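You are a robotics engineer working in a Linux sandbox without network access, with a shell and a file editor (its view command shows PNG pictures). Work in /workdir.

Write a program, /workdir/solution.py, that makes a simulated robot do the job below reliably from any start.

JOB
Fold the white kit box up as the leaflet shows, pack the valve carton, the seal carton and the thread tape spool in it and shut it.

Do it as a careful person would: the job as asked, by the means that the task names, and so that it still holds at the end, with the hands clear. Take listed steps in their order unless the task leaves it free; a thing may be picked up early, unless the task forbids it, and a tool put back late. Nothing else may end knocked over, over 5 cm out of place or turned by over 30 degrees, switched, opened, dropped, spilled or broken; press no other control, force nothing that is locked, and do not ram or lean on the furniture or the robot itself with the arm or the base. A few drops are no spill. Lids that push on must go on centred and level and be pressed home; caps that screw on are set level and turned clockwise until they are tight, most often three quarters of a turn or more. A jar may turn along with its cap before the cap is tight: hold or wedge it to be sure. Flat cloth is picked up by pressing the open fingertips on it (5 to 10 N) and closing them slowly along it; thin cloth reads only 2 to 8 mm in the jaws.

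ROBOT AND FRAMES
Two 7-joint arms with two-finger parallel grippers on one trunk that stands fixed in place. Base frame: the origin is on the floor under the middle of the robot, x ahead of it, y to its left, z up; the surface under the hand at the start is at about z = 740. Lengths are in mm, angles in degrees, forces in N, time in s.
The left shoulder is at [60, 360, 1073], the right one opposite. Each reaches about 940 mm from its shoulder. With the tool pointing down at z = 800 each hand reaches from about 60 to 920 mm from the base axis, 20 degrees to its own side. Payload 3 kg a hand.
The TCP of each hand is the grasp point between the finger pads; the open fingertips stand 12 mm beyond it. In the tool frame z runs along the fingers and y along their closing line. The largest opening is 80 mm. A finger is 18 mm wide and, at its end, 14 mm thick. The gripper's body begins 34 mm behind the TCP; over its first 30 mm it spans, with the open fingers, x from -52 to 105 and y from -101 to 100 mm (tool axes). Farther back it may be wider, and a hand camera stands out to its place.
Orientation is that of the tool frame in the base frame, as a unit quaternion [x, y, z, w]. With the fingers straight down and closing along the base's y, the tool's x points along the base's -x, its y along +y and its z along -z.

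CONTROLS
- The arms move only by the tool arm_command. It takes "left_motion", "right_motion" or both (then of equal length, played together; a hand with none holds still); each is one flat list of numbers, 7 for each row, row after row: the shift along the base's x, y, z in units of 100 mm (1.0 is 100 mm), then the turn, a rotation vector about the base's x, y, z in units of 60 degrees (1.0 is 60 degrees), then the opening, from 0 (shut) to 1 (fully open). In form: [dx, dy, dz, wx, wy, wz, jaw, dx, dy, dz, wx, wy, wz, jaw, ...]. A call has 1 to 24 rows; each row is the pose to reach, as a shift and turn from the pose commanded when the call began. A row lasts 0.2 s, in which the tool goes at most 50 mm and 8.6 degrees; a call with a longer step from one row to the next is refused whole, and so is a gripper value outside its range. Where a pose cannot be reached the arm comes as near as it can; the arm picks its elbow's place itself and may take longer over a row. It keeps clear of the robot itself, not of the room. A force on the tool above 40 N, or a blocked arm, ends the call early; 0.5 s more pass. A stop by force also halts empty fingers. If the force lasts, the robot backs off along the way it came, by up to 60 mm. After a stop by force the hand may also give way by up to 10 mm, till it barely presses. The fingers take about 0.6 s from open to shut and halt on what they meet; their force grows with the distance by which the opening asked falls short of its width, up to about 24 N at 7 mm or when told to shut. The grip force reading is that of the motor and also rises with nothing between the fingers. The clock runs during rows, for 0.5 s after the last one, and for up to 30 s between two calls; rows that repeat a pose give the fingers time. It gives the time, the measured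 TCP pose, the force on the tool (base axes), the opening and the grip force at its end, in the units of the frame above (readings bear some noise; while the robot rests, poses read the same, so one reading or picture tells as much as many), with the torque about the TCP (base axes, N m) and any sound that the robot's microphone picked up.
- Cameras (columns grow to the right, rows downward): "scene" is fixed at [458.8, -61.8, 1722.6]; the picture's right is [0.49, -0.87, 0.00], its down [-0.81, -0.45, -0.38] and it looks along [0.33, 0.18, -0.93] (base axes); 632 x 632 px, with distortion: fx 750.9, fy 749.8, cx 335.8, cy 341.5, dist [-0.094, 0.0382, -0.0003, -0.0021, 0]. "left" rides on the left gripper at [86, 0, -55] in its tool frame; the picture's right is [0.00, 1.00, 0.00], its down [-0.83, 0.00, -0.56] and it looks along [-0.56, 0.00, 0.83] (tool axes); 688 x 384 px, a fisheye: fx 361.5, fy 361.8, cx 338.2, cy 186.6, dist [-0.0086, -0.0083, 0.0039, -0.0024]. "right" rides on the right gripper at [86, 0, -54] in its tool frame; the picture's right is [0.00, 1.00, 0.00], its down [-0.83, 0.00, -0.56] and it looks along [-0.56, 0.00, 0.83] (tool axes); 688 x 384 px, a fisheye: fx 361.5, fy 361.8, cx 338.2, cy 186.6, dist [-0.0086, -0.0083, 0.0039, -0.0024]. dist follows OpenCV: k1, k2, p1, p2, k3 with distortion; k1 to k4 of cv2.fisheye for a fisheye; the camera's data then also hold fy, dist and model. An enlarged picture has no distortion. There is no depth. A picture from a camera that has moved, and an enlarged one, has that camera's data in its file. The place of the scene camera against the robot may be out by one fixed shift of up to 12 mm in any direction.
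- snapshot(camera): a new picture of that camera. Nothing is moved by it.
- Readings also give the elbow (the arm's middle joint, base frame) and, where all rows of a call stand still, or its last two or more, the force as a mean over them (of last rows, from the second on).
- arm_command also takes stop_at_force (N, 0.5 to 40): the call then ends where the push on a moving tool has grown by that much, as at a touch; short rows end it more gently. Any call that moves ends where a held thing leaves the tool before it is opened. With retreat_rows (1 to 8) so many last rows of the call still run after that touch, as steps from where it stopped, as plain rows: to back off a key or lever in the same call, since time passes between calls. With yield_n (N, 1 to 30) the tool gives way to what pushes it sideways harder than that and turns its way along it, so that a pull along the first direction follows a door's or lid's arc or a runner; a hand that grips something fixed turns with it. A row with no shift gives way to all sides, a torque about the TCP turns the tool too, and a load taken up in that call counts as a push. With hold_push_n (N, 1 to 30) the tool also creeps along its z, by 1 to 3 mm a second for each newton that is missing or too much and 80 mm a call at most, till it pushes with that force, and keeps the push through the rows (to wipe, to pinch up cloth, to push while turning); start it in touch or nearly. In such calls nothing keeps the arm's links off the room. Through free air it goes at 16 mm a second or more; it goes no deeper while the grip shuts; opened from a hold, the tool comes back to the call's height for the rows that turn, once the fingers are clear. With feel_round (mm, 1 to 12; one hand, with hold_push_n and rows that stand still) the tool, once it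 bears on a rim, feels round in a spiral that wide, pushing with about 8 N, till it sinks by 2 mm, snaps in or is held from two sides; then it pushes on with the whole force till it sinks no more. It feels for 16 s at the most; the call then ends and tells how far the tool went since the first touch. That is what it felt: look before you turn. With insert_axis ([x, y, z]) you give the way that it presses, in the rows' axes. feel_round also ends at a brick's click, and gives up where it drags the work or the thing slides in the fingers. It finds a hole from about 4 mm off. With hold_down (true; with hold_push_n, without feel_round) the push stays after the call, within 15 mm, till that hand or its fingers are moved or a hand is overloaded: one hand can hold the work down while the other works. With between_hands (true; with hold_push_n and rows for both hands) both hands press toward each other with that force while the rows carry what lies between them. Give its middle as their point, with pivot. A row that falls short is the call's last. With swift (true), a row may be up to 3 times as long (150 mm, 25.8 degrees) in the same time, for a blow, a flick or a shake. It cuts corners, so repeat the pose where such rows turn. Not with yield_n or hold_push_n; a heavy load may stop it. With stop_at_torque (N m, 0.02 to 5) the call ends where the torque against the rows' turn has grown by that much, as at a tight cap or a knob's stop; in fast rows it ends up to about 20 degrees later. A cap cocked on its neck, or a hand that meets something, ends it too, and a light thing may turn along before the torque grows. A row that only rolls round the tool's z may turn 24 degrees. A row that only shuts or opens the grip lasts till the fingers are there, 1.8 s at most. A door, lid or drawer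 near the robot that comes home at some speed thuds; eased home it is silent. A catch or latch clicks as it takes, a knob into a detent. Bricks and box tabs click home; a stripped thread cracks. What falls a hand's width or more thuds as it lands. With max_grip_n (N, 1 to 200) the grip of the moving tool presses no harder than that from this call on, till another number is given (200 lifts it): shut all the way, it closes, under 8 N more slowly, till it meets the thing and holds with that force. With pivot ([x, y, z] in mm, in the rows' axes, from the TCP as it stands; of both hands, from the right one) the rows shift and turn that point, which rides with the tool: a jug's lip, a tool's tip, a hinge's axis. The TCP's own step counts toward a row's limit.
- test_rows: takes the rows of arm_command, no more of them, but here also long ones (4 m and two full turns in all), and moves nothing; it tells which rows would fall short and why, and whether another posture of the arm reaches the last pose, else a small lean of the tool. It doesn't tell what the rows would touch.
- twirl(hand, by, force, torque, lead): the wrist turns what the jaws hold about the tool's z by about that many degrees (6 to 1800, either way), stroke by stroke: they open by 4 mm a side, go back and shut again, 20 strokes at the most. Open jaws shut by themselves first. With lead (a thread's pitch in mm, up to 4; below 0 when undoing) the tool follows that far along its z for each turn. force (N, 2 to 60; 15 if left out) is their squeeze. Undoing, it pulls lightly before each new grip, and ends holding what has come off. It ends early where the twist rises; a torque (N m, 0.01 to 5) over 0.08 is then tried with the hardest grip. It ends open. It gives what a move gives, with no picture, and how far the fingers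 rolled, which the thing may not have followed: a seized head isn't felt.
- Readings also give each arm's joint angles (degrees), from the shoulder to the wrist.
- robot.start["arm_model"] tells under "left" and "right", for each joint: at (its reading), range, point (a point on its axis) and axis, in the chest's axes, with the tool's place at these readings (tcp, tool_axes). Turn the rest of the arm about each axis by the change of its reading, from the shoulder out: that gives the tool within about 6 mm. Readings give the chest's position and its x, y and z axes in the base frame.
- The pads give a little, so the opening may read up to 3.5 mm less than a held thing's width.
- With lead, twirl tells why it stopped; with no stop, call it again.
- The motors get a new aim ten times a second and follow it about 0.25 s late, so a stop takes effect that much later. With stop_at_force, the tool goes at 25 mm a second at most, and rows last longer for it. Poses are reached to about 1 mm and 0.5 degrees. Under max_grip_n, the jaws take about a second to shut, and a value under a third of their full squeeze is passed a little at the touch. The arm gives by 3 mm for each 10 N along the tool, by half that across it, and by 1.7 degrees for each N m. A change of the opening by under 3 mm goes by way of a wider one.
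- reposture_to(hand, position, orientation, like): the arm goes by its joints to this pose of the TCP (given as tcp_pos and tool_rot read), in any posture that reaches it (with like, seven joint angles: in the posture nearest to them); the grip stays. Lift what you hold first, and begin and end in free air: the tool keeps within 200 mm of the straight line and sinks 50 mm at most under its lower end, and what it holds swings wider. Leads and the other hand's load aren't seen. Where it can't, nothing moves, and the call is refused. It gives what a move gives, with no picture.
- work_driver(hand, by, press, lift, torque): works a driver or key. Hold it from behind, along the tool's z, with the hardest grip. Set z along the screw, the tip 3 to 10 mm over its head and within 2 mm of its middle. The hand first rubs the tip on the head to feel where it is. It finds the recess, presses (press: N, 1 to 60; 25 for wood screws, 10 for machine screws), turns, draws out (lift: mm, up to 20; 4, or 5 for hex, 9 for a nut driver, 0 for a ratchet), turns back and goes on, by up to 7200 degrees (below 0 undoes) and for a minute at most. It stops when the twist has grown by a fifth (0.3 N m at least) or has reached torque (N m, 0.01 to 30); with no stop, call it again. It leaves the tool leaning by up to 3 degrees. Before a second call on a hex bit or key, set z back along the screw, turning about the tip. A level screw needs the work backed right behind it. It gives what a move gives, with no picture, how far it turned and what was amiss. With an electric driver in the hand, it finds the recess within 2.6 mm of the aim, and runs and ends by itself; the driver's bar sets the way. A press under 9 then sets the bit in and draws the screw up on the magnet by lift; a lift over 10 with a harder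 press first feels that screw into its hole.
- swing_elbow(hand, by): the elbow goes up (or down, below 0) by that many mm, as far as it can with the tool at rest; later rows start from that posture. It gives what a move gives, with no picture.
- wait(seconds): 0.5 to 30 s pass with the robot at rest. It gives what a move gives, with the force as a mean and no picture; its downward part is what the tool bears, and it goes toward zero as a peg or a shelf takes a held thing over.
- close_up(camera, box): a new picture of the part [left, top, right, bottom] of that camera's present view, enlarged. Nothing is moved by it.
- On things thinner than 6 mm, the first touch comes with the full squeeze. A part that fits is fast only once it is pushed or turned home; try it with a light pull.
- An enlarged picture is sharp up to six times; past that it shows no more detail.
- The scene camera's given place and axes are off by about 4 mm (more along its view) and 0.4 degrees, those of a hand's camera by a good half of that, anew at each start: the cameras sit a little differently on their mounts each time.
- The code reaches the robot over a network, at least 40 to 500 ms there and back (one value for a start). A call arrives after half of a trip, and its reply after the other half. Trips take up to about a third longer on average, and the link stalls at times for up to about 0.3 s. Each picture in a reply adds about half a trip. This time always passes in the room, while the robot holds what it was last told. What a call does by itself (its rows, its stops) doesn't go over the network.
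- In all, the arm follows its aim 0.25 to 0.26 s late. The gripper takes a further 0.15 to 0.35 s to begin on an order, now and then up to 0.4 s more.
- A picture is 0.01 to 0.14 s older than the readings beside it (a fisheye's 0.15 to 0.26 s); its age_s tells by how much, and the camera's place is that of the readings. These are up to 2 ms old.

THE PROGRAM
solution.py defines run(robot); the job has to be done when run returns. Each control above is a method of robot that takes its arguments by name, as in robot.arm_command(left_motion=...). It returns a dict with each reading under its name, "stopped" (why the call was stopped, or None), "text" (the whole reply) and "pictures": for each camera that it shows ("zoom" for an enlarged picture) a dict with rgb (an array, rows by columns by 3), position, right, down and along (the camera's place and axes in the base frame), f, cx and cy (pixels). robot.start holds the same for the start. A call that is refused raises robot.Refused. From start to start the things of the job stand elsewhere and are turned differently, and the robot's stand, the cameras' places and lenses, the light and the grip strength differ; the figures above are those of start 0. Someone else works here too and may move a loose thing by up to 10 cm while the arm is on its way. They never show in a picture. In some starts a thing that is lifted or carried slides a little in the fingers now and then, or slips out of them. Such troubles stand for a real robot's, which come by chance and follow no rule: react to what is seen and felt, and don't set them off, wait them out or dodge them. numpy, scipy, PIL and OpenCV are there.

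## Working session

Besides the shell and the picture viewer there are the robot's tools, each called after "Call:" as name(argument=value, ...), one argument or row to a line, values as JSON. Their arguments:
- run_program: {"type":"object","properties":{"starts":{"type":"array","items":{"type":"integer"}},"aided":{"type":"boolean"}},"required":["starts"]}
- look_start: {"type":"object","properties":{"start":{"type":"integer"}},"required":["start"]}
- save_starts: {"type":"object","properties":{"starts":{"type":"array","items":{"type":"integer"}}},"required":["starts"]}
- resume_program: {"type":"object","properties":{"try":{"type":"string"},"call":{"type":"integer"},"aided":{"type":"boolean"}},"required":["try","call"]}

Start 0 reads:
t: 0.0
left_tcp_pos: [627.1, 256.1, 1071.1]
left_tool_rot: [0.0, 1.0, 0.0, 0.0]
left_ft_force: [-0.5, 0.3, -0.6]
left_ft_torque: [-0.02, 0.0, -0.05]
left_finger_gap: 80.1
left_grasp_force: 0.1
left_joint angles: [7.1, 5.0, 3.4, 112.3, -0.3, 62.8, 10.6]
left_elbow: [170.4, 339.6, 1379.7]
right_tcp_pos: [542.7, -182.2, 1050.2]
right_tool_rot: [0.0, 1.0, 0.0, 0.0]
right_ft_force: [0.5, 0.2, -0.1]
right_ft_torque: [-0.01, -0.02, -0.02]
right_finger_gap: 80.0
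right_grasp_force: 0.0
right_joint angles: [15.2, -4.4, 5.0, 126.9, 0.4, 57.5, 19.9]
right_elbow: [114.3, -340.8, 1395.0]
chest position: [0.0, 0.1, 1073.1]
chest axes: [[1.0, 0.0, 0.0], [0.0, 1.0, 0.0], [0.0, 0.0, 1.0]]
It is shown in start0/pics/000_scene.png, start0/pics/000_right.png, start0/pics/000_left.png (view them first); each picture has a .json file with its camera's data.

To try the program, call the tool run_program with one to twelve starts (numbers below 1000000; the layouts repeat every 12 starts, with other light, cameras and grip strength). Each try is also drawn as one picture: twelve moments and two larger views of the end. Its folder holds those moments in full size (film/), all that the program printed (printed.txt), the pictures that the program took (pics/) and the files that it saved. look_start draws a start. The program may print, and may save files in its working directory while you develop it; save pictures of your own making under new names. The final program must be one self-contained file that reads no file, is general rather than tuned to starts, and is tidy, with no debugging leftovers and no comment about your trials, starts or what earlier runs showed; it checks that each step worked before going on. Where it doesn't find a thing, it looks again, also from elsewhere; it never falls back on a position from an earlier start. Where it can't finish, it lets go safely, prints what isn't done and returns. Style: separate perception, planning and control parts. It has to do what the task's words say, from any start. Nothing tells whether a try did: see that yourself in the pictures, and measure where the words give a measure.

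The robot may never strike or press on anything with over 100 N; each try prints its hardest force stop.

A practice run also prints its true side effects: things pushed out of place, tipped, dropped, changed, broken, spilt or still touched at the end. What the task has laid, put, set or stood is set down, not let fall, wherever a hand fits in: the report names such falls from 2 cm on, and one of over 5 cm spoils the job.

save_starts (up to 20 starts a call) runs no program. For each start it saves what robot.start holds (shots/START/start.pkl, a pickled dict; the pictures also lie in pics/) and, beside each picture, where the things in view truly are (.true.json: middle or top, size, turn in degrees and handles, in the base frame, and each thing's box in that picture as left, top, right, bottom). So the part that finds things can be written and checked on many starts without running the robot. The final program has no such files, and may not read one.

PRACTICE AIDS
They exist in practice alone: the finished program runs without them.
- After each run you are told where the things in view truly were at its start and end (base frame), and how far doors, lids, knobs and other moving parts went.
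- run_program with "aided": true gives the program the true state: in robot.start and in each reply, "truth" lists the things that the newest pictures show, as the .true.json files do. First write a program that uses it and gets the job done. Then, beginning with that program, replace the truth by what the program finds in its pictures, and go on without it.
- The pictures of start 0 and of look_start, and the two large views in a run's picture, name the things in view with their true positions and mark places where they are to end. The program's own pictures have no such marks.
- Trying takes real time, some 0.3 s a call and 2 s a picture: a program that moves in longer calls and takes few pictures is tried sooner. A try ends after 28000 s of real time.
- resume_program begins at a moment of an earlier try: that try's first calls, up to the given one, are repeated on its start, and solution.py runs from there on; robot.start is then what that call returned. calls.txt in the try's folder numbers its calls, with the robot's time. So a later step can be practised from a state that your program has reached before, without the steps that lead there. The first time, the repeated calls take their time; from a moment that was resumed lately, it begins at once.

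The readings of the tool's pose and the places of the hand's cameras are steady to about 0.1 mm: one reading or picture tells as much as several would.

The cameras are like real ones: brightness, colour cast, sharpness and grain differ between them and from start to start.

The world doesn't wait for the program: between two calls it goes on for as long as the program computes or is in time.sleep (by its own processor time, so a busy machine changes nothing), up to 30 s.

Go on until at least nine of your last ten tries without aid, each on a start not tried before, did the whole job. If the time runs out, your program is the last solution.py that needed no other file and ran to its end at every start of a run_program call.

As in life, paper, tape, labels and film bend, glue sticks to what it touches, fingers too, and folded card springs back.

```bash
cd /workdir && ls -laR . | head -50 && cat start0/pics/*.json; nproc; python3 -c "import cv2, scipy, numpy; print(cv2.__version__, scipy.__version__, numpy.__version__)"
```

```text
.:
total 16
drwxr-xr-x  4 agent agent 4096 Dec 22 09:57 .
drwxr-xr-x 22 root  root  4096 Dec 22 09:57 ..
drwxr-xr-x  2 agent agent 4096 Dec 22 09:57 pics
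drwxr-xr-x  3 agent agent 4096 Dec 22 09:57 start0

./pics:
total 8
drwxr-xr-x 2 agent agent 4096 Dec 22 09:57 .
drwxr-xr-x 4 agent agent 4096 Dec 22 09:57 ..

./start0:
total 12
drwxr-xr-x 3 agent agent 4096 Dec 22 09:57 .
drwxr-xr-x 4 agent agent 4096 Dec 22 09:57 ..
drwxr-xr-x 2 agent agent 4096 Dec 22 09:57 pics

./start0/pics:
total 1196
drwxr-xr-x 2 agent agent   4096 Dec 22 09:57 .
drwxr-xr-x 3 agent agent   4096 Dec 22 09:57 ..
-rw-r--r-- 1 agent agent    273 Jan  1  1970 000_left.json
-rw-r--r-- 1 agent agent 326319 Jan  1  1970 000_left.png
-rw-r--r-- 1 agent agent    273 Jan  1  1970 000_right.json
-rw-r--r-- 1 agent agent 329699 Jan  1  1970 000_right.png
-rw-r--r-- 1 agent agent    270 Jan  1  1970 000_scene.json
-rw-r--r-- 1 agent agent 543361 Jan  1  1970 000_scene.png
{"position": [541.7, 255.2, 1125.3], "right": [0.0002, 1.0, -0.0001], "down": [0.8264, -0.0001, 0.5632], "along": [0.5632, -0.0002, -0.8264], "f": 361.5, "cx": 338.2, "cy": 186.6, "fy": 361.8, "dist": [-0.0086, -0.0083, 0.0039, -0.0024], "model": "fisheye", "age_s": 0.225}{"position": [456.0, -181.2, 1105.5], "right": [0.0003, 1.0, 0.0001], "down": [0.8264, -0.0003, 0.5631], "along": [0.5631, -0.0001, -0.8264], "f": 361.5, "cx": 338.2, "cy": 186.6, "fy": 361.8, "dist": [-0.0086, -0.0083, 0.0039, -0.0024], "model": "fisheye", "age_s": 0.163}{"position": [458.8, -61.8, 1722.6], "right": [0.4867, -0.8735, 0.0], "down": [-0.808, -0.4502, -0.38], "along": [0.3319, 0.185, -0.925], "f": 750.9, "cx": 335.8, "cy": 341.5, "fy": 749.8, "dist": [-0.094, 0.0382, -0.0003, -0.0021, 0], "model": "radial", "age_s": 0.047}2
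4.12.0 1.16.1 2.3.5
```

View /workdir/start0/pics/000_scene.png

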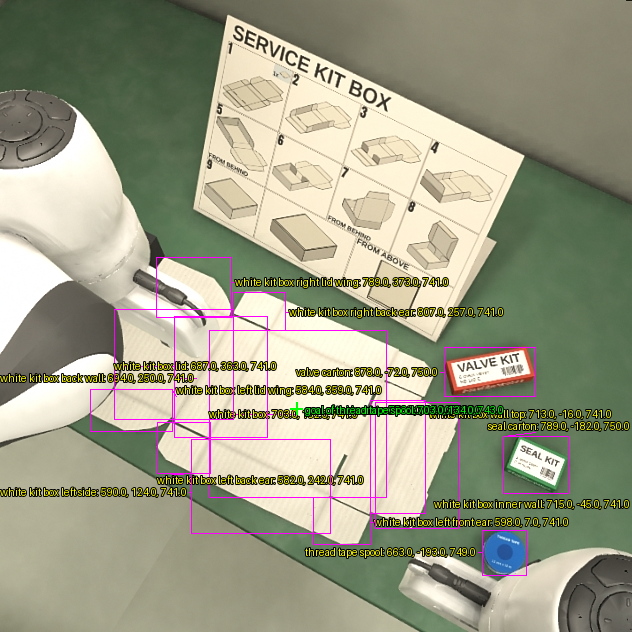

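View /workdir/start0/pics/000_right.png

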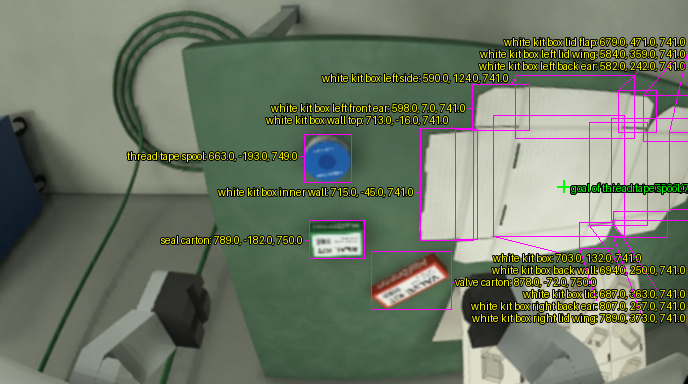

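View /workdir/start0/pics/000_left.png

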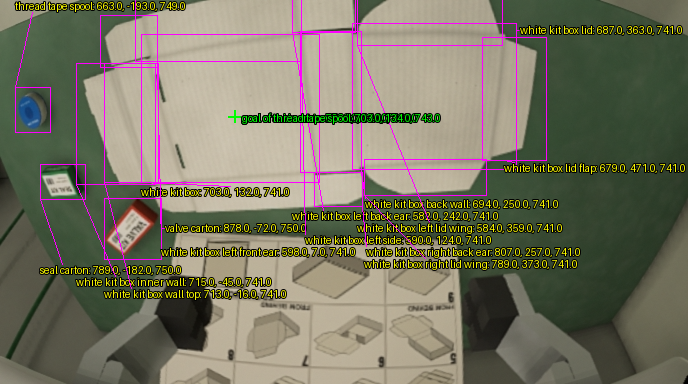

